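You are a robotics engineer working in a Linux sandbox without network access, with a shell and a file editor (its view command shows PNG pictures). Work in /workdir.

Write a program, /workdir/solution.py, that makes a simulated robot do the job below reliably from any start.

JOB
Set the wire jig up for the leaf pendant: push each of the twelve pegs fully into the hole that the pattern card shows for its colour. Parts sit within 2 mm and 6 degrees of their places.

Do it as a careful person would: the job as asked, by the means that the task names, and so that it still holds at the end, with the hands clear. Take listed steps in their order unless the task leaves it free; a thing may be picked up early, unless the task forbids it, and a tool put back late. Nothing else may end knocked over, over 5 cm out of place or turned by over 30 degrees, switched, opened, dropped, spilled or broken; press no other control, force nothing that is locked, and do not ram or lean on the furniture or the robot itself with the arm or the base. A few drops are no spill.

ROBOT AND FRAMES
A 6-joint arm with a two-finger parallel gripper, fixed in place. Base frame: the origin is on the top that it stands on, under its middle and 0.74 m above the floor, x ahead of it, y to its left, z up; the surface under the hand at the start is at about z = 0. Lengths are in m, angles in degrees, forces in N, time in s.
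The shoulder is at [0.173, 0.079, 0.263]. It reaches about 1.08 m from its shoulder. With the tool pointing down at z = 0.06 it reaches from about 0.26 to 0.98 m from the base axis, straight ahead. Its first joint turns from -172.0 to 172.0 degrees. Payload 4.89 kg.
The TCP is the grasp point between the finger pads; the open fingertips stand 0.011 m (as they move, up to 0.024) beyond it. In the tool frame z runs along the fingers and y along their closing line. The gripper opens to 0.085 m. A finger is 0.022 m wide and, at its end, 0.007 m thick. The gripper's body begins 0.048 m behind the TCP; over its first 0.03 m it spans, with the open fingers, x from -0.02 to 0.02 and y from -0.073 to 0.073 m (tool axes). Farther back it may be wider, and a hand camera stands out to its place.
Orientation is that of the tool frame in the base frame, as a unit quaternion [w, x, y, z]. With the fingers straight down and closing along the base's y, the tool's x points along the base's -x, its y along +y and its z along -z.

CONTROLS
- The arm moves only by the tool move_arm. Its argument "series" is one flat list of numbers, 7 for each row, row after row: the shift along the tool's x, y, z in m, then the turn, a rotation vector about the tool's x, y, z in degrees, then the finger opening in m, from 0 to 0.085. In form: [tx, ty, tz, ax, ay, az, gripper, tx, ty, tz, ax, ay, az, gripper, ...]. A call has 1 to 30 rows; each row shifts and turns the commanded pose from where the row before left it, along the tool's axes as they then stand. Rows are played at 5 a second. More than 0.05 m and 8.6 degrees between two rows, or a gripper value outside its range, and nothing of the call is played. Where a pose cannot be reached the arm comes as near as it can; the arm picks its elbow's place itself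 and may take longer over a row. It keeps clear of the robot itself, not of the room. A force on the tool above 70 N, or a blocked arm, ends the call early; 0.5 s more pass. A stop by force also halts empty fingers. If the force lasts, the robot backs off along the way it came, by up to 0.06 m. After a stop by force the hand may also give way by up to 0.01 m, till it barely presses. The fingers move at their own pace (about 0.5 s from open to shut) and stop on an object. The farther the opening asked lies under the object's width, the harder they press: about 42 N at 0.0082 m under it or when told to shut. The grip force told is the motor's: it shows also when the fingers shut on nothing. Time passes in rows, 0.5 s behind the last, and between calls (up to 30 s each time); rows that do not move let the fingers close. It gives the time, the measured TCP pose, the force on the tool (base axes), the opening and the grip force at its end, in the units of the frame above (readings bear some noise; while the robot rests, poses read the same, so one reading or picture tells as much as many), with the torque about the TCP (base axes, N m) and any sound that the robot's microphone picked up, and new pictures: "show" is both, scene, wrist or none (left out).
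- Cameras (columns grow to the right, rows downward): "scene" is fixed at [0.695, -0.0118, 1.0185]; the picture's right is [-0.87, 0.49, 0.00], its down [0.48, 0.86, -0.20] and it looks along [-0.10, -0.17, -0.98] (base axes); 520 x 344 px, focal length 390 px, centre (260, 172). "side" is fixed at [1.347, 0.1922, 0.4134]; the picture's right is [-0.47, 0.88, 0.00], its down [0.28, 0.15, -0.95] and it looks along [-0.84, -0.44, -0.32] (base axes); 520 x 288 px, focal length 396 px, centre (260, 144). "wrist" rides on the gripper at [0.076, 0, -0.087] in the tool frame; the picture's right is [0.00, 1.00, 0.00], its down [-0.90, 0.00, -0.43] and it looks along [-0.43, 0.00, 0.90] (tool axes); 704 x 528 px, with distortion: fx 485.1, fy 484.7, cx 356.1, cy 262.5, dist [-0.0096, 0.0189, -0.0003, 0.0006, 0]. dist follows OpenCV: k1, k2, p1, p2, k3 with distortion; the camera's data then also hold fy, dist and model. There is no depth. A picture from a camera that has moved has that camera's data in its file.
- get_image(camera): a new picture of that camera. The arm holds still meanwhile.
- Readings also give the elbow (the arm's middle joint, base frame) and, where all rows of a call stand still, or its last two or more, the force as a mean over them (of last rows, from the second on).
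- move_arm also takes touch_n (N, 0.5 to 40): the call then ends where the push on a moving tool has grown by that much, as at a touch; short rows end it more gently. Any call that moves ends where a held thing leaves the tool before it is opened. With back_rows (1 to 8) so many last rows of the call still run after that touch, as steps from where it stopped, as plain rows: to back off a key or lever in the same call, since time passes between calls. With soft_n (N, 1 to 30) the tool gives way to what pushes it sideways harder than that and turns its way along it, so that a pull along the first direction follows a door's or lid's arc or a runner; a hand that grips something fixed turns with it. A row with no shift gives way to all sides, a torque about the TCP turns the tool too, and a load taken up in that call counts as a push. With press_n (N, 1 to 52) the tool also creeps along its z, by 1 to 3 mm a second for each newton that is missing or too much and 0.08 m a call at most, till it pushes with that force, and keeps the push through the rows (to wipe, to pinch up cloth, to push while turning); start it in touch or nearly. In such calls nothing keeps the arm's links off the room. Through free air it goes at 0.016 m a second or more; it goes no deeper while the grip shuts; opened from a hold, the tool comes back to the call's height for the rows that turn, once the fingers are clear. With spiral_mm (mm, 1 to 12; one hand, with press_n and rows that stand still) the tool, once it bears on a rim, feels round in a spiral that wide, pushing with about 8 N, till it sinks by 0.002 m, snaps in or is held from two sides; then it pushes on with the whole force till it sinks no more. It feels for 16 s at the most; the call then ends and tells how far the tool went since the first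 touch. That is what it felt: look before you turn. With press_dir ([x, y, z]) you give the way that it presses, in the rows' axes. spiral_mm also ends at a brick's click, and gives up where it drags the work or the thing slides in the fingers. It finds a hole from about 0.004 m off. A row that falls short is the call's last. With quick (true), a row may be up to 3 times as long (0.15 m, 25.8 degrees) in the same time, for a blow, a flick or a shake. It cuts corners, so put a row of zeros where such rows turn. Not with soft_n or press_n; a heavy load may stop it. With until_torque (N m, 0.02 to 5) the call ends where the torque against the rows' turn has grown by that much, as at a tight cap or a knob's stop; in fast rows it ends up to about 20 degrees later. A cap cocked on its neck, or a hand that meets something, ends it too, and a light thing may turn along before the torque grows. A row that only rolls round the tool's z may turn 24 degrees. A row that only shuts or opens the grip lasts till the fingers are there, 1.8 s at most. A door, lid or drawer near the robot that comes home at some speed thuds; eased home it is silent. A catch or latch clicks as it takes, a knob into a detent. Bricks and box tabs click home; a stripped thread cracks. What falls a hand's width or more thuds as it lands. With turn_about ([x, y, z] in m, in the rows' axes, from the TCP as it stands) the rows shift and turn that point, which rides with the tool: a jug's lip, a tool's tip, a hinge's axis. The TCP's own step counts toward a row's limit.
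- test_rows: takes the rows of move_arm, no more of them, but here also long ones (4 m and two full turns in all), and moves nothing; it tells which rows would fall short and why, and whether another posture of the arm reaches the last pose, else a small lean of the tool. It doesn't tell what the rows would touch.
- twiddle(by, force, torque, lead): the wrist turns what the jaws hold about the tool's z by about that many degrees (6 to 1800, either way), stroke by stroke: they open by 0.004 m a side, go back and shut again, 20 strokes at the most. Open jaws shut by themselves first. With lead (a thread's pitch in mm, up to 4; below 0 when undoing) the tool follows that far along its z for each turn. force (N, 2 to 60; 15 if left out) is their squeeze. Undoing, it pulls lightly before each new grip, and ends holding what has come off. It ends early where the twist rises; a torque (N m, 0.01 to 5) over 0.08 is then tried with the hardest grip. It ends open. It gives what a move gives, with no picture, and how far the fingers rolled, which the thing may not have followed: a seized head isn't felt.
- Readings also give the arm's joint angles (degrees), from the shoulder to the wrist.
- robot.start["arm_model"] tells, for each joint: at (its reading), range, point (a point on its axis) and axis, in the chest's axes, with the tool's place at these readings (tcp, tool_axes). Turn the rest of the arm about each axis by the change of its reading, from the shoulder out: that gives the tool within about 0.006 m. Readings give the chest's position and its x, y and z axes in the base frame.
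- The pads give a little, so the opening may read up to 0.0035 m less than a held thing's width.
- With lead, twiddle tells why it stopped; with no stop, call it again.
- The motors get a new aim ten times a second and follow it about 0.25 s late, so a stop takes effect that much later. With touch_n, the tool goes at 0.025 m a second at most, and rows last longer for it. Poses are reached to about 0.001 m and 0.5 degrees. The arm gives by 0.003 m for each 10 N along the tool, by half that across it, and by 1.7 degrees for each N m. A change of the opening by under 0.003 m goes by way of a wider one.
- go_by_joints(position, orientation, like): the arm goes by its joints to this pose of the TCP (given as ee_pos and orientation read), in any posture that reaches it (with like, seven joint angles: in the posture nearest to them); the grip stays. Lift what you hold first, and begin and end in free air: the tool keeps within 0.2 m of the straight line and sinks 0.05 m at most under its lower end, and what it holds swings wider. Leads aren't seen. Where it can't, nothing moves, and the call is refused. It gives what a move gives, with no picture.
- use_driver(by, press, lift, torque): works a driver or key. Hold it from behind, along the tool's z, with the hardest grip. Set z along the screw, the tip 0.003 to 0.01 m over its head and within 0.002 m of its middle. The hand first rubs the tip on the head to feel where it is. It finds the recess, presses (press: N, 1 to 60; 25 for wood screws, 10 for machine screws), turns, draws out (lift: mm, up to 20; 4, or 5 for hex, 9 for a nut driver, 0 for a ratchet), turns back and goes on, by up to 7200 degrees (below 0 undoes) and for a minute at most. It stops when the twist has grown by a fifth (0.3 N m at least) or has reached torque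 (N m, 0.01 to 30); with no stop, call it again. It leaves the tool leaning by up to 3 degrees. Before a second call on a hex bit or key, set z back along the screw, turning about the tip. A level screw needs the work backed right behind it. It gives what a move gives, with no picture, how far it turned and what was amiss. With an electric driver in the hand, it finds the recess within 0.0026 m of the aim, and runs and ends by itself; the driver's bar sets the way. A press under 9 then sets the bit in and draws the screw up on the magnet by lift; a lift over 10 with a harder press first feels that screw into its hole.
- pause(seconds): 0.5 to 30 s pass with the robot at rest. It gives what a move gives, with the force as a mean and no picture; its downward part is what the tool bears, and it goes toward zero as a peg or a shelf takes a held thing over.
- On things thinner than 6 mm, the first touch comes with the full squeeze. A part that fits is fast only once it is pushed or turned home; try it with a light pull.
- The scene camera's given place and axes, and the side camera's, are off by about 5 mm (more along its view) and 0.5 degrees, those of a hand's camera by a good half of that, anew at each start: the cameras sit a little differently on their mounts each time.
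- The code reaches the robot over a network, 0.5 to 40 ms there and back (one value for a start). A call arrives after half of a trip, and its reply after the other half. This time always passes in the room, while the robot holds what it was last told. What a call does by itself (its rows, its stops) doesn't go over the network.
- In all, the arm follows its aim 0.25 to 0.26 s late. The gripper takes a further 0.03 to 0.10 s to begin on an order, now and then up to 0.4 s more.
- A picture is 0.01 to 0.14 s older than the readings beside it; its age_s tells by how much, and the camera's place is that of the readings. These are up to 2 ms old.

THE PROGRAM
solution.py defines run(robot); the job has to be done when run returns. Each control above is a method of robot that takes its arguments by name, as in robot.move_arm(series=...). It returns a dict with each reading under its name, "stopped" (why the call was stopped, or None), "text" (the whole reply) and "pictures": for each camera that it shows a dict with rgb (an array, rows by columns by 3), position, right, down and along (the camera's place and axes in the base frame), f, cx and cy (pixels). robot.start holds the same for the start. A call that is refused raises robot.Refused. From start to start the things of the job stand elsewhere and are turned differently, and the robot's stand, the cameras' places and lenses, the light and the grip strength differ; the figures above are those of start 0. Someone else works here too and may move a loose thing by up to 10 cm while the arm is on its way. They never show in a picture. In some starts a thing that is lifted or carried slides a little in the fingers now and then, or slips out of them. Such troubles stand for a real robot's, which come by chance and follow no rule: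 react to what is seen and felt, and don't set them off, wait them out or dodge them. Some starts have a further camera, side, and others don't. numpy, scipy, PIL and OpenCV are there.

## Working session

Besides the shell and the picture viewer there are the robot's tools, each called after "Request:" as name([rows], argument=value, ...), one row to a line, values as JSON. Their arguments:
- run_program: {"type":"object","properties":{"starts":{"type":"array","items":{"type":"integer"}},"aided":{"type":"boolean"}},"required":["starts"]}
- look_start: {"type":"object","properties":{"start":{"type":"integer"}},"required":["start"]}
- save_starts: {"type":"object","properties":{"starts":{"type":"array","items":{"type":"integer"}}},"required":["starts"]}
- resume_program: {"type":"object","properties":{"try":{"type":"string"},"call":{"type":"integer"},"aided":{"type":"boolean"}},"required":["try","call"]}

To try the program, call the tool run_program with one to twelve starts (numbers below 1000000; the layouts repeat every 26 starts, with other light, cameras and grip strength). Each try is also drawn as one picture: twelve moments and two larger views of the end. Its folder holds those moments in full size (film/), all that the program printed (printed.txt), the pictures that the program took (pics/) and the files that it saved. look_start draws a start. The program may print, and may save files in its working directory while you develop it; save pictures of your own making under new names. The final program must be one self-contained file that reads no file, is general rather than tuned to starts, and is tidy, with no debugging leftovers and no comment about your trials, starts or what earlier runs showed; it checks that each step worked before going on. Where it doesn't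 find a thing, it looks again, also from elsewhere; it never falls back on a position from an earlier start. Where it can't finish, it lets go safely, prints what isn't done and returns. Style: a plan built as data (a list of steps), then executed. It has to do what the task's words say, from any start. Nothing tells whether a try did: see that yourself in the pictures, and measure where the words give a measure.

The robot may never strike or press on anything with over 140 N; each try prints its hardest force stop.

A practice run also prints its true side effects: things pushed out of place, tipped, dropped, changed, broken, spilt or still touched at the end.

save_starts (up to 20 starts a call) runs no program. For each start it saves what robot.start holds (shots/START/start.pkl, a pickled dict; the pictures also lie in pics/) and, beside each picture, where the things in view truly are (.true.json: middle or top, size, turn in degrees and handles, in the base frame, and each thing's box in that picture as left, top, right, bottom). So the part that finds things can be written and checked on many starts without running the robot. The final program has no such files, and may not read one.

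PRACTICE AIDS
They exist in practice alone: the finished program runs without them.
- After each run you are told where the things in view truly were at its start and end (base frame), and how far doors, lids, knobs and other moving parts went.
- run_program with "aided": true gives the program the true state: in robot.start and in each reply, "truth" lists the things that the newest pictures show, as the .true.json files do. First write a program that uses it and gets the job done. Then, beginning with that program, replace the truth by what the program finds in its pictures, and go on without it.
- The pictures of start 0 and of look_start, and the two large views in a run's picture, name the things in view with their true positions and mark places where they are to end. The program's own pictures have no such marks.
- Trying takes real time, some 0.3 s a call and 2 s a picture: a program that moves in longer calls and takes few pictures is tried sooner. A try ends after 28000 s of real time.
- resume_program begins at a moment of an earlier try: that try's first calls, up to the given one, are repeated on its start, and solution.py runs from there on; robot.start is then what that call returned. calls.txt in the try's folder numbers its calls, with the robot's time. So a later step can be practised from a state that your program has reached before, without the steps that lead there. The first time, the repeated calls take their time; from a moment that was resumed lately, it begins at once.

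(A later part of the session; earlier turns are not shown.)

```bash
cd /workdir; wc runs/010_start0/trace.txt; sed -n 1,175p runs/010_start0/trace.txt | cut -c1-260
```

```text
  624  9207 52635 runs/010_start0/trace.txt
locate_jig  0
  #1 t1 rows3  [ 477.3 -363.6  340.5] w85.1 F [-0.5, -0.8, -0.4]   
  #2 get_image
  #3 t5 rows16 {'show': 'wrist'} [ 689.1 -275.3  229.8] w85.1 F [-0.7, 0.3, -0.3]   
  #4 t9 rows14 {'show': 'wrist'} [ 605.3 -281.4  237.6] w85.1 F [0.6, 0.4, -0.5]   
  #5 t14 rows24 {'show': 'wrist'} [ 621.8 -281.3  238.1] w85.1 F [0.3, 0.3, 0.1]   
  #6 t18 rows12 {'show': 'wrist'} [ 615.6 -229.2  231.2] w85.1 F [0.6, -0.6, 0.5]   
  #7 t20 rows5 {'show': 'wrist'} [ 538.2 -274.3  230.9] w85.1 F [1.0, -0.1, -0.4]   
read_pattern  0
  #8 t22 rows7 {'show': 'wrist'} [ 606.6 -310.5  405.5] w85.1 F [-0.5, -0.2, 0.2]   
survey  0
  #9 t25 rows11 {'show': 'wrist'} [ 367.1 -131.1  280.1] w85.1 F [0.5, -0.1, -0.9]   
  #10 t27 rows7 {'show': 'wrist'} [ 344.8 -312.1  280.7] w85.1 F [0.3, -0.4, -0.7]   
  #11 t29 rows9 {'show': 'wrist'} [ 606.2 -310.1  280.4] w85.1 F [0.0, 0.1, 0.2]   
  #12 t32 rows9 {'show': 'wrist'} [ 845.  -309.   280.8] w85.1 F [0.2, 0.1, -0.5]   
  #13 t34 rows7 {'show': 'wrist'} [ 845.1 -129.8  282.8] w85.1 F [0.0, 0.6, 0.5]   
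  #14 t36 rows9 {'show': 'wrist'} [ 605.  -130.4  282.3] w85.1 F [-0.3, 0.6, -0.2]   
  note_pegs = [<green [ 706.7 -392.7   15. ] ax[0.02 1.   0.  ] m0.32 s3.5> <blue [ 536.7 -382.5   21. ] ax[ 0.  0. -1.] m0.29 s2.8> <blue [ 882.  -202.4   21. ] ax[ 0.  0. -1.] m0.21 s1.8> <red [ 626.5 -389.4   21. ] ax[ 0.  0. -1.] m0.29 s3.3> <red [ 911.8 -
set_peg  0 F6 green
  choose  green 0
  = <green [ 706.7 -392.7   15. ] ax[0.02 1.   0.  ] m0.32 s3.5> (0.0s)
  measure  <green [ 706.7 -392.7   15. ] ax[0.02 1.   0.  ] m0.32 s3.5>
    #15 t43 rows12 {'show': 'wrist'} [ 772.1 -420.3  124.2] w85.1 F [0.4, -0.2, 0.2]   
    #16 t45 rows6 {'show': 'wrist'} [ 634.2 -383.1  124.3] w85.1 F [-0.5, 0.2, -0.2]   
    note_pegs = [<green [ 706.8 -393.1   15. ] ax[0.01 1.   0.  ] m0.23 s2.0> <red [ 626.3 -389.7   21. ] ax[ 0.  0. -1.] m0.17 s1.7>] (0.4s)
  = <green [ 706.8 -393.1   15. ] ax[0.01 1.   0.  ] m0.23 s2.0> (0.6s)
  grasp = <grasp lean 0 open 43 direct False at [ 706.8 -393.1   35.5] <green [ 0.   0.  20.5] ax[1. 0. 0.] m0.00 s0.0>> (0.2s)
  take  <green [ 706.8 -393.1   15. ] ax[0.01 1.   0.  ] m0.23 s2.0> <grasp lean 0 open 43 direct False at [ 706.8 -393.1   35.5] <green [ 0.   0.  20.5] ax[1. 0. 0.] m0.00 s0.0>>
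    #17 t47 rows4 {'show': 'wrist'} [ 708.3 -394.1   93.6] w42.7 F [-0.5, 0.6, -0.3]   
    refit = <green [ 706.9 -393.2   15. ] ax[0.01 1.   0.  ] m0.12 s1.0> (0.0s)
    #18 t51 rows17 {'show': 'wrist', 'touch_n': 5} [ 704.6 -391.8   36. ] w42.7 F [-0.1, -0.2, 0.7]   
    refit = <green [ 706.7 -393.1   15. ] ax[0.01 1.   0.  ] m0.26 s1.0> (0.0s)
    #19 t52 rows3 {'show': 'wrist', 'touch_n': 5} [ 706.4 -393.1   34.7] w42.7 F [-0.9, 0.4, 0.0]   
    refit = <green [ 706.7 -393.2   15. ] ax[0.01 1.   0.  ] m0.26 s1.0> (0.0s)
    #20 t53 rows2  [ 706.4 -393.1   34.8] w29.6 F [0.6, -0.4, -0.6]   
    #21 t54 rows4  [ 705.1 -393.7   95.7] w29.6 F [-0.5, -0.5, -0.9]   
  set_down 
    #22 t57 rows9  [658.1 -87.3  94.7] w29.6 F [0.4, -0.7, -0.2]   
    #23 t59 rows6 {'touch_n': 3} [655.6 -91.7  51.1] w29.6 F [-0.2, 0.5, 0.5]   
    #24 t62 rows15 {'touch_n': 3} [655.5 -92.6  34.9] w29.6 F [-0.3, -0.1, 0.8] stopped in row 12: the force on the tool changed by as much as was asked; the commanded pose now lies on the row's line, as far along as the tool got  
    #25 t64 rows2  [655.5 -92.6  34.8] w37.4 F [0.2, 0.4, -0.4]   
    #26 t65 rows4  [655.2 -92.6  95.1] w37.4 F [-0.3, -0.5, 0.6]   
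  = <green [655.7 -90.3  15. ] ax[-0.87  0.5   0.  ] m0.00 s0.0> (0.1s)
  measure  <green [655.7 -90.3  15. ] ax[-0.87  0.5   0.  ] m0.00 s0.0>
    #27 t66 rows5 {'show': 'wrist'} [701.  -31.6 125.6] w85.3 F [-0.1, 0.4, 0.6]   
    #28 t68 rows6 {'show': 'wrist'} [ 628.6 -159.5  127.7] w85.3 F [0.3, -0.4, -0.1]   
    note_pegs = [<green [655.9 -92.9  15. ] ax[-0.86  0.51  0.  ] m0.15 s2.0> <red [ 679.8 -128.4   21. ] ax[ 0.  0. -1.] m0.08 s2.0>] (0.3s)
  = <green [655.9 -92.9  15. ] ax[-0.86  0.51  0.  ] m0.15 s2.0> (0.5s)
  grasp = <grasp lean 42 open 43 direct True at [672.2 -96.7  33.5] <green [ 0.  0. 25.] ax[0.77 0.   0.64] m0.00 s0.0>> (0.3s)
  take  <green [655.9 -92.9  15. ] ax[-0.86  0.51  0.  ] m0.15 s2.0> <grasp lean 42 open 43 direct True at [672.2 -96.7  33.5] <green [ 0.  0. 25.] ax[0.77 0.   0.64] m0.00 s0.0>>
    #29 t71 rows8 {'show': 'wrist'} [672.1 -94.3  91.3] w43.2 F [-0.4, -0.2, 0.5]   
    refit = <green [656.2 -93.   15. ] ax[-0.86  0.51  0.  ] m0.11 s0.9> (0.0s)
    #30 t75 rows17 {'show': 'wrist', 'touch_n': 5} [673.9 -95.7  34.6] w43.2 F [0.6, 0.2, 0.3]   
    refit = <green [655.7 -93.   15. ] ax[-0.86  0.51  0.  ] m0.32 s1.0> (0.0s)
    #31 t76 rows3 {'show': 'wrist', 'touch_n': 5} [671.1 -97.1  33.2] w43.2 F [-0.6, -0.5, -0.1]   
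    refit = <green [655.9 -93.1  15. ] ax[-0.86  0.51  0.  ] m0.29 s1.0> (0.0s)
    #32 t78 rows2  [671.1 -97.1  32.7] w30.1 F [-0.4, 0.1, 0.1]   
    #33 t79 rows4  [670.4 -95.6  92.4] w30.1 F [0.0, 0.2, -0.3]   
  insert  <green [ 605.6 -296.3   37. ] ax[-0. -0. -1.] m0.00 s0.0>
    feel_for_hole  <green [ 605.6 -296.3   37. ] ax[-0. -0. -1.] m0.00 s0.0>
      #34 t82 rows15  [ 597.1 -280.4   95. ] w29.5 F [0.4, -0.1, -0.7]   
      #35 t85 rows8 {'show': 'wrist', 'touch_n': 4} [ 596.3 -281.1   68.3] w29.5 F [0.1, 0.7, -0.6]   TRUTH-held [ 0.4 -0.8 -0.7] tool [-0.   0.1  1.1] tilt 2 vs 0
      refit = <green [ 0.4  0.  25.9] ax[0.77 0.   0.64] m0.27 s1.0> (0.0s)
      #36 t86 rows2  [ 598.3 -277.6   67.2] w29.5 F [-0.5, -0.6, 0.5]   
      #37 t88 rows12 {'touch_n': 4} [ 597.7 -277.5   54.9] w29.5 F [0.7, -0.4, 0.2] stopped in row 11: the force on the tool changed by as much as was asked; the commanded pose now lies on the row's line, as far along as the tool got  
    = [True True] (0.1s)
    #38 t90 rows3 {'press_n': 10} [ 597.6 -277.4   54.7] w29.5 F [-0.4, 0.5, 9.9]   
    #39 t91 rows2  [ 597.6 -277.4   54.8] w38.0 F [-0.6, 0.6, -0.4]   
    #40 t93 rows5 {'show': 'wrist'} [ 596.8 -276.5  110.7] w38.0 F [0.1, 0.6, -0.2]   
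    is_home  <green [ 605.6 -296.3   37. ] ax[-0. -0. -1.] m0.00 s0.0> [pic40] 0.004
      refit = <green [ 605.6 -296.3   37.4] ax[-0. -0. -1.] m0.17 s1.0> (0.0s)
    = True (0.1s)
set_peg  0 C7 blue
  choose  blue 0
  = <blue [ 882.  -202.4   21. ] ax[ 0.  0. -1.] m0.21 s1.8> (0.0s)
  measure  <blue [ 882.  -202.4   21. ] ax[ 0.  0. -1.] m0.21 s1.8>
    #41 t96 rows12 {'show': 'wrist'} [ 939.6 -157.3  130.9] w85.2 F [-0.7, -0.8, -0.6]   
    #42 t98 rows6 {'show': 'wrist'} [ 838.5 -261.1  131.5] w85.2 F [0.3, -0.2, 0.1]   
    note_pegs = [<blue [ 881.6 -202.5   21. ] ax[ 0.  0. -1.] m0.24 s2.0> <red [ 912.  -271.4   21. ] ax[ 0.  0. -1.] m0.07 s1.4>] (0.3s)
  = <blue [ 881.6 -202.5   21. ] ax[ 0.  0. -1.] m0.24 s2.0> (0.5s)
  grasp = <grasp lean 0 open 35 direct True at [ 881.6 -202.5   38.5] <blue [ 0.   0.  17.5] ax[0. 0. 1.] m0.00 s0.0>> (0.2s)
  take  <blue [ 881.6 -202.5   21. ] ax[ 0.  0. -1.] m0.24 s2.0> <grasp lean 0 open 35 direct True at [ 881.6 -202.5   38.5] <blue [ 0.   0.  17.5] ax[0. 0. 1.] m0.00 s0.0>>
    #43 t100 rows4 {'show': 'wrist'} [ 882.2 -201.4   98.4] w35.1 F [-0.4, 0.4, -0.5]   
    refit = <blue [ 881.8 -202.5   21. ] ax[ 0.  0. -1.] m0.12 s1.0> (0.0s)
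    #44 t104 rows17 {'show': 'wrist', 'touch_n': 5} [ 882.  -202.8   38.4] w34.8 F [0.6, 0.5, 0.4]   
    refit = <blue [ 881.9 -202.6   21. ] ax[ 0.  0. -1.] m0.19 s1.0> (0.0s)
    #45 t105 rows2  [ 882.  -202.8   38.4] w21.7 F [-0.9, -0.1, -0.2]   
    #46 t106 rows4  [ 882.2 -202.7   98.9] w21.7 F [-1.0, -0.5, -0.2]   
  insert  <blue [ 653.6 -312.3   37. ] ax[-0. -0. -1.] m0.00 s0.0>
    feel_for_hole  <blue [ 653.6 -312.3   37. ] ax[-0. -0. -1.] m0.00 s0.0>
      #47 t108 rows8  [ 654.8 -313.9   96.2] w21.7 F [-0.5, -1.0, -0.4]   
      #48 t110 rows8 {'show': 'wrist', 'touch_n': 4} [ 653.9 -313.    70.6] w21.7 F [-0.4, -0.6, -0.5]   TRUTH-held [-1.1  0.9  0.4] tool [ 1.5 -0.2 -0.4] tilt 0 vs 0
      refit = <blue [ 0.6  0.  17.3] ax[0. 0. 1.] m0.13 s1.0> (0.0s)
      #49 t111 rows2  [ 654.1 -313.1   67.3] w21.7 F [-0.6, -0.1, -0.2]   
      #50 t114 rows12 {'touch_n': 4} [ 654.3 -313.1   54.7] w21.7 F [0.7, 0.0, -0.2] stopped in row 11: the force on the tool changed by as much as was asked; the commanded pose now lies on the row's line, as far along as the tool got  
    = [True True] (0.1s)
    #51 t115 rows3 {'press_n': 10} [ 654.3 -313.2   54.6] w21.7 F [-3.0, 1.6, 8.8]   
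    #52 t117 rows2  [ 654.3 -313.1   54.7] w29.0 F [0.4, -0.4, 0.4]   
    #53 t118 rows5 {'show': 'wrist'} [ 654.4 -312.3  109.1] w29.0 F [0.6, -0.1, -0.2]   
    is_home  <blue [ 653.6 -312.3   37. ] ax[-0. -0. -1.] m0.00 s0.0> [pic53] 0.004
      refit = <blue [ 653.6 -312.3   38.4] ax[-0. -0. -1.] m0.27 s1.0> (0.0s)
    = True (0.1s)
set_peg  0 J7 blue
  choose  blue 0
  = <blue [ 536.7 -382.5   21. ] ax[ 0.  0. -1.] m0.29 s2.8> (0.0s)
  measure  <blue [ 536.7 -382.5   21. ] ax[ 0.  0. -1.] m0.29 s2.8>
    #54 t120 rows4 {'show': 'wrist'} [ 604.1 -355.4  131.7] w85.5 F [0.1, 0.9, 0.6]   
    #55 t122 rows6 {'show': 'wrist'} [ 477.3 -427.7  132.6] w85.5 F [0.0, -0.6, 0.4]   
    note_pegs = [<blue [ 536.7 -382.5   21. ] ax[ 0.  0. -1.] m0.29 s2.0> <red [ 626.2 -389.8   22.1] ax[-0.45  0.47 -0.76] m0.47 s2.0>] (0.4s)
  = <blue [ 536.7 -382.5   21. ] ax[ 0.  0. -1.] m0.29 s2.0> (0.6s)
  grasp = <grasp lean 0 open 35 direct True at [ 536.7 -382.5   38.5] <blue [ 0.   0.  17.5] ax[0. 0. 1.] m0.00 s0.0>> (0.3s)
  take  <blue [ 536.7 -382.5   21. ] ax[ 0.  0. -1.] m0.29 s2.0> <grasp lean 0 open 35 direct True at [ 536.7 -382.5   38.5] <blue [ 0.   0.  17.5] ax[0. 0. 1.] m0.00 s0.0>>
    #56 t124 rows6 {'show': 'wrist'} [ 536.9 -382.4   99.4] w34.7 F [-0.3, 0.1, -0.7]   
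    refit = <blue [ 536.6 -382.7   21. ] ax[ 0.  0. -1.] m0.30 s1.0> (0.0s)
    #57 t128 rows18 {'show': 'wrist', 'touch_n': 5} [ 536.2 -382.6   39. ] w34.7 F [0.6, 0.8, 0.0]   
    refit = <blue [ 536.3 -383.    21. ] ax[ 0.  0. -1.] m0.32 s1.0> (0.0s)
    #58 t130 rows3 {'show': 'wrist', 'touch_n': 5} [ 536.5 -382.4   38.2] w34.7 F [-0.3, -0.1, -0.1]   
    refit = <blue [ 536.5 -382.9   21. ] ax[ 0.  0. -1.] m0.28 s1.0> (0.0s)
    #59 t131 rows2  [ 536.5 -382.4   38.2] w22.1 F [0.5, 0.7, 0.3]   
    #60 t132 rows4  [ 535.3 -384.    97.2] w22.1 F [1.7, 0.5, 0.4]   
  insert  <blue [ 557.6 -312.2   37. ] ax[-0. -0. -1.] m0.00 s0.0>
    feel_for_hole  <blue [ 557.6 -312.2   37. ] ax[-0. -0. -1.] m0.00 s0.0>
      #61 t134 rows5  [ 558.3 -310.2   96.3] w22.1 F [-0.5, 0.6, 0.2]   
      #62 t136 rows8 {'show': 'wrist', 'touch_n': 4} [ 557.9 -312.1   71.4] w22.1 F [-0.4, -0.1, 0.0]   TRUTH-held [-0.2  0.5  0.3] tool [ 0.3 -0.4 -0.3] tilt 1 vs 0
      refit = <blue [-0.   0.  18.2] ax[0. 0. 1.] m0.28 s1.0> (0.0s)
      #63 t137 rows2  [ 557.  -311.7   68.9] w22.1 F [-0.6, -0.4, 0.1]   
      #64 t138 rows12 {'touch_n': 4} [ 558.  -312.2   64.8] w22.1 F [0.0, -0.1, 1.1] stopped in row 4: the force on the tool changed by as much as was asked; the commanded pose now lies on the row's line, as far along as the tool got  
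      #65 t142 rows3 {'press_n': 12, 'spiral_mm': 5} [ 556.7 -312.2   54.2] w21.6 F [-0.4, -0.1, 1.6] stopped in row 3: it sank and bears again, or is held from two sides; the commanded pose is now the measured one  
    = [True True] (0.1s)
    #66 t143 rows3 {'press_n': 10} [ 556.8 -312.2   54.2] w22.1 F [-2.3, 2.6, 9.9]   
    #67 t144 rows2  [ 556.7 -312.2   54.2] w30.6 F [-1.0, -0.3, 0.5]   
    #68 t146 rows5 {'show': 'wrist'} [ 557.2 -311.4  109.8] w30.6 F [-0.7, -0.4, 0.2]   
    is_home  <blue [ 557.6 -312.2   37. ] ax[-0. -0. -1.] m0.00 s0.0> [pic68] 0.004
      refit = <blue [ 557.6 -312.2   38. ] ax[-0. -0. -1.] m0.42 s1.0> (0.0s)
    = True (0.1s)
set_peg  0 D2 red
  choose  red 0
  = <red [ 679.8 -128.4   21. ] ax[ 0.  0. -1.] m0.08 s2.0> (0.0s)
  measure  <red [ 679.8 -128.4   21. ] ax[ 0.  0. -1.] m0.08 s2.0>
    #69 t148 rows9 {'show': 'wrist'} [ 747.2 -158.5  131.9] w85.2 F [0.9, -0.6, 0.2]   
    #70 t150 rows6 {'show': 'wrist'} [ 605.1 -121.4  132. ] w85.2 F [-0.3, 0.6, -0.6]   
    note_pegs = [<red [ 679.7 -128.5   21. ] ax[ 0.  0. -1.] m0.05 s2.0>] (0.3s)
  = <red [ 679.7 -128.5   21. ] ax[ 0.  0. -1.] m0.05 s2.0> (0.5s)
  grasp = <grasp lean 0 open 29 direct True at [ 679.7 -128.5   38.5] <red [ 0.   0.  17.5] ax[0. 0. 1.] m0.00 s0.0>> (0.2s)
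  take  <red [ 679.7 -128.5   21. ] ax[ 0.  0. -1.] m0.05 s2.0> <grasp lean 0 open 29 direct True at [ 679.7 -128.5   38.5] <red [ 0.   0.  17.5] ax[0. 0. 1.] m0.00 s0.0>>
    #71 t152 rows5 {'show': 'wrist'} [ 680.5 -129.1   97.1] w29.7 F [-0.6, -0.2, 0.2]   
    refit = <red [ 679.3 -128.5   21. ] ax[ 0.  0. -1.] m0.10 s1.0> (0.0s)
    #72 t156 rows17 {'show': 'wrist', 'touch_n': 5} [ 680.2 -126.8   40.1] w29.7 F [-0.2, -0.5, 0.0]   
    refit = <red [ 679.4 -128.6   21. ] ax[ 0.  0. -1.] m0.27 s1.0> (0.0s)
    #73 t158 rows3 {'show': 'wrist', 'touch_n': 5} [ 679.  -128.5   38.7] w29.7 F [0.3, 1.0, -0.4]   
    refit = <red [ 679.4 -128.6   21. ] ax[ 0.  0. -1.] m0.22 s1.0> (0.0s)
    #74 t159 rows2  [ 678.9 -128.5   38.6] w15.6 F [-0.2, 0.0, -0.1]   
    #75 t160 rows4  [ 677.8 -129.3   97.9] w15.6 F [0.4, 0.4, 0.2]   
  insert  <red [ 637.6 -232.3   37. ] ax[-0. -0. -1.] m0.00 s0.0>
    feel_for_hole  <red [ 637.6 -232.3   37. ] ax[-0. -0. -1.] m0.00 s0.0>
      #76 t161 rows4  [ 636.8 -233.6   97.2] w15.6 F [0.3, 0.6, -0.3]   
      #77 t164 rows8 {'show': 'wrist', 'touch_n': 4} [ 637.6 -232.9   70.5] w15.6 F [0.7, 0.5, 0.0]   TRUTH-held [ 0.   0.9 -0.4] tool [ 0.8 -0.3  0.4] tilt 1 vs 0
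      refit = <red [ 0.2  0.  17.6] ax[0. 0. 1.] m0.56 s1.0> (0.0s)
      #78 t164 rows2  [ 637.2 -232.1   67.3] w15.6 F [1.0, -0.5, -0.2]   
      #79 t166 rows12 {'touch_n': 4} [ 636.8 -232.3   63.8] w15.6 F [-0.5, 1.2, 0.3] stopped in row 5: the force on the tool changed by as much as was asked; the commanded pose now lies on the row's line, as far along as the tool got  
      #80 t172 rows3 {'press_n': 12, 'spiral_mm': 5} [ 636.  -233.3   54.7] w15.6 F [1.4, 1.7, 1.0] stopped in row 3: it sank and bears again, or is held from two sides; the commanded pose is now the measured one  
    = [True True] (0.1s)
    #81 t173 rows3 {'press_n': 10} [ 636.2 -233.3   54.6] w15.6 F [-2.0, 2.5, 10.6]   
    #82 t175 rows2  [ 636.1 -233.3   54.6] w23.9 F [0.9, 0.6, -0.2]   
    #83 t176 rows5 {'show': 'wrist'} [ 636.6 -232.   111. ] w23.9 F [-0.4, -0.2, 0.0]   
    is_home  <red [ 637.6 -232.3   37. ] ax[-0. -0. -1.] m0.00 s0.0> [pic83] 0.004
      refit = <red [ 637.6 -232.3   38.7] ax[-0. -0. -1.] m0.29 s1.0> (0.0s)
    = True (0.1s)
set_peg  0 H2 red
  choose  red 0
  = <red [ 348.6 -173.1   21. ] ax[ 0.  0. -1.] m0.16 s2.0> (0.0s)
  measure  <red [ 348.6 -173.1   21. ] ax[ 0.  0. -1.] m0.16 s2.0>
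    #84 t180 rows15 {'show': 'wrist'} [ 320.6 -241.8  131.7] w85.4 F [-0.2, -0.3, -0.3]   
    #85 t182 rows6 {'show': 'wrist'} [ 356.2 -101.2  129.6] w85.4 F [1.3, 0.5, 0.8]   
    note_pegs = [<red [ 348.2 -173.2   21. ] ax[ 0.  0. -1.] m0.07 s2.0> <yellow [ 339.3 -233.3   21. ] ax[ 0.  0. -1.] m0.02 s2.0> <yellow [ 310.3 -189.3   21. ] ax[ 0.  0. -1.] m0.03 s2.0>] (0.4s)
```

View /workdir/runs/010_start0/film.png

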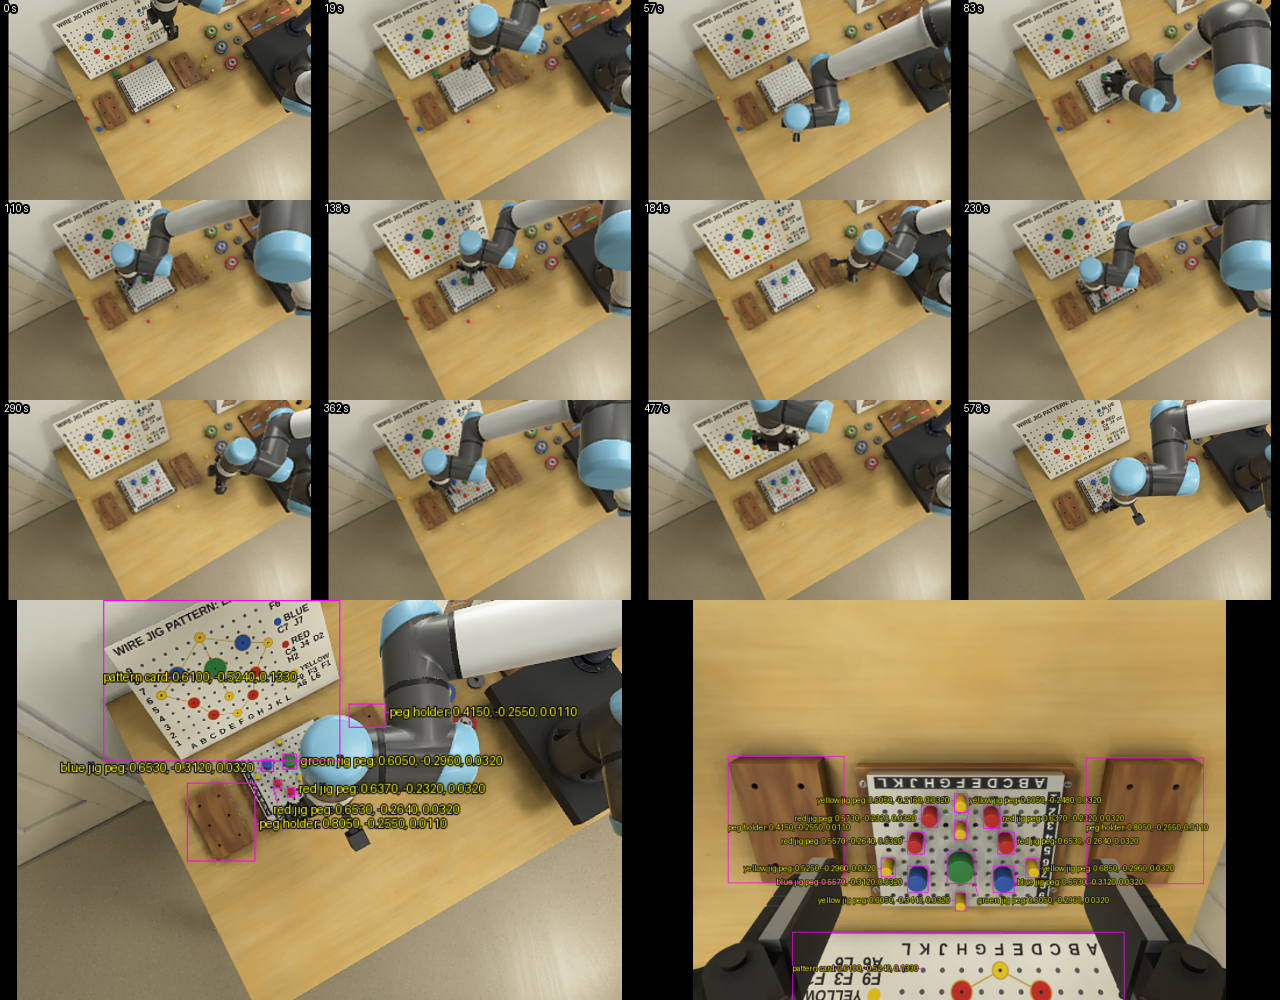

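```bash
cd /workdir; grep -n "TRUTH-held\|TROUBLE\|left the tool" runs/010_start0/trace.txt | cut -c1-230; grep -c spiral_mm runs/010_start0/trace.txt; grep -n "set_peg" runs/010_start0/trace.txt
```

```text
62:      #35 t85 rows8 {'show': 'wrist', 'touch_n': 4} [ 596.3 -281.1   68.3] w29.5 F [0.1, 0.7, -0.6]   TRUTH-held [ 0.4 -0.8 -0.7] tool [-0.   0.1  1.1] tilt 2 vs 0
92:      #48 t110 rows8 {'show': 'wrist', 'touch_n': 4} [ 653.9 -313.    70.6] w21.7 F [-0.4, -0.6, -0.5]   TRUTH-held [-1.1  0.9  0.4] tool [ 1.5 -0.2 -0.4] tilt 0 vs 0
124:      #62 t136 rows8 {'show': 'wrist', 'touch_n': 4} [ 557.9 -312.1   71.4] w22.1 F [-0.4, -0.1, 0.0]   TRUTH-held [-0.2  0.5  0.3] tool [ 0.3 -0.4 -0.3] tilt 1 vs 0
157:      #77 t164 rows8 {'show': 'wrist', 'touch_n': 4} [ 637.6 -232.9   70.5] w15.6 F [0.7, 0.5, 0.0]   TRUTH-held [ 0.   0.9 -0.4] tool [ 0.8 -0.3  0.4] tilt 1 vs 0
190:      #92 t196 rows8 {'show': 'wrist', 'touch_n': 4} [ 579.8 -234.4   69.7] w16.1 F [0.2, 0.2, -0.6]   TRUTH-held [0.5 0.6 0.3] tool [ 0.3 -0.7 -0.3] tilt 1 vs 0
223:      #107 t225 rows7 {'show': 'wrist', 'touch_n': 4} [ 653.1 -262.9   73.3] w16.4 F [-0.1, 0.9, 0.6]   TRUTH-held [-0.9  1.   0.4] tool [ 0.9 -1.  -0.4] tilt 1 vs 0
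256:      #122 t253 rows8 {'show': 'wrist', 'touch_n': 4} [ 560.7 -265.1   70.9] w15.7 F [0.3, 0.3, 0.2]   TRUTH-held [-0.4  0.9 -0. ] tool [ 0.8 -0.5  0. ] tilt 0 vs 0
288:      #136 t279 rows8 {'show': 'wrist', 'touch_n': 4} [ 606.7 -215.5   70.4] w12.1 F [0.4, 0.5, -0.2]   TRUTH-held [-1.1  0.4 -0.5] tool [1.2 0.1 0.5] tilt 0 vs 0
319:      TROUBLE the peg cannot be put in as it is held
320:    TROUBLE the peg cannot be put in as it is held
321:  TROUBLE the peg cannot be put in as it is held
353:      #164 t336 rows8 {'show': 'wrist', 'touch_n': 4} [ 606.1 -250.6   69.8] w11.7 F [0.1, -0.9, 0.3]   TRUTH-held [-0.4 -0.4  0.1] tool [ 0.4  0.4 -0.1] tilt 1 vs 0
386:      #179 t364 rows8 {'show': 'wrist', 'touch_n': 4} [ 683.3 -296.4   69.8] w12.0 F [-0.8, 0.6, -0.4]   TRUTH-held [-1.   0.3  0.1] tool [ 0.9  0.5 -0. ] tilt 0 vs 0
419:      #194 t400 rows8 {'show': 'wrist', 'touch_n': 4} [ 525.8 -297.    70.4] w12.0 F [-0.1, 0.9, 0.3]   TRUTH-held [-1.3  0.3 -0.2] tool [1.3 0.3 0.2] tilt 1 vs 0
448:      #206 t423 rows9  [ 632.7 -285.8  127.4] w0.0 F [1.4, 0.3, -0.1] stopped in row 7: the held thing left the tool; the commanded pose is now the measured one  
449:      TROUBLE the arm stopped: stopped in row 7: the held thing left the tool; the commanded pose is now the measured one
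450:    TROUBLE the arm stopped: stopped in row 7: the held thing left the tool; the commanded pose is now the measured one
451:  TROUBLE the arm stopped: stopped in row 7: the held thing left the tool; the commanded pose is now the measured one
475:    TROUBLE the yellow peg is not where it was seen
476:  TROUBLE the yellow peg is not where it was seen
566:      #249 t533 rows8 {'show': 'wrist', 'touch_n': 4} [ 623.6 -344.5   71.3] w12.2 F [-1.1, 0.0, 0.9]   TRUTH-held [-0.6 -0.3  0. ] tool [-0.5  0.3  0.3] tilt 1 vs 0
6
19:set_peg  0 F6 green
73:set_peg  0 C7 blue
103:set_peg  0 J7 blue
136:set_peg  0 D2 red
169:set_peg  0 H2 red
201:set_peg  0 C4 red
235:set_peg  0 J4 red
267:set_peg  0 F1 yellow
299:set_peg  0 F3 yellow
331:set_peg  1 F3 yellow
365:set_peg  0 A6 yellow
398:set_peg  0 L6 yellow
430:set_peg  0 F9 yellow
454:set_peg  1 F9 yellow
515:set_peg  2 F9 yellow
```

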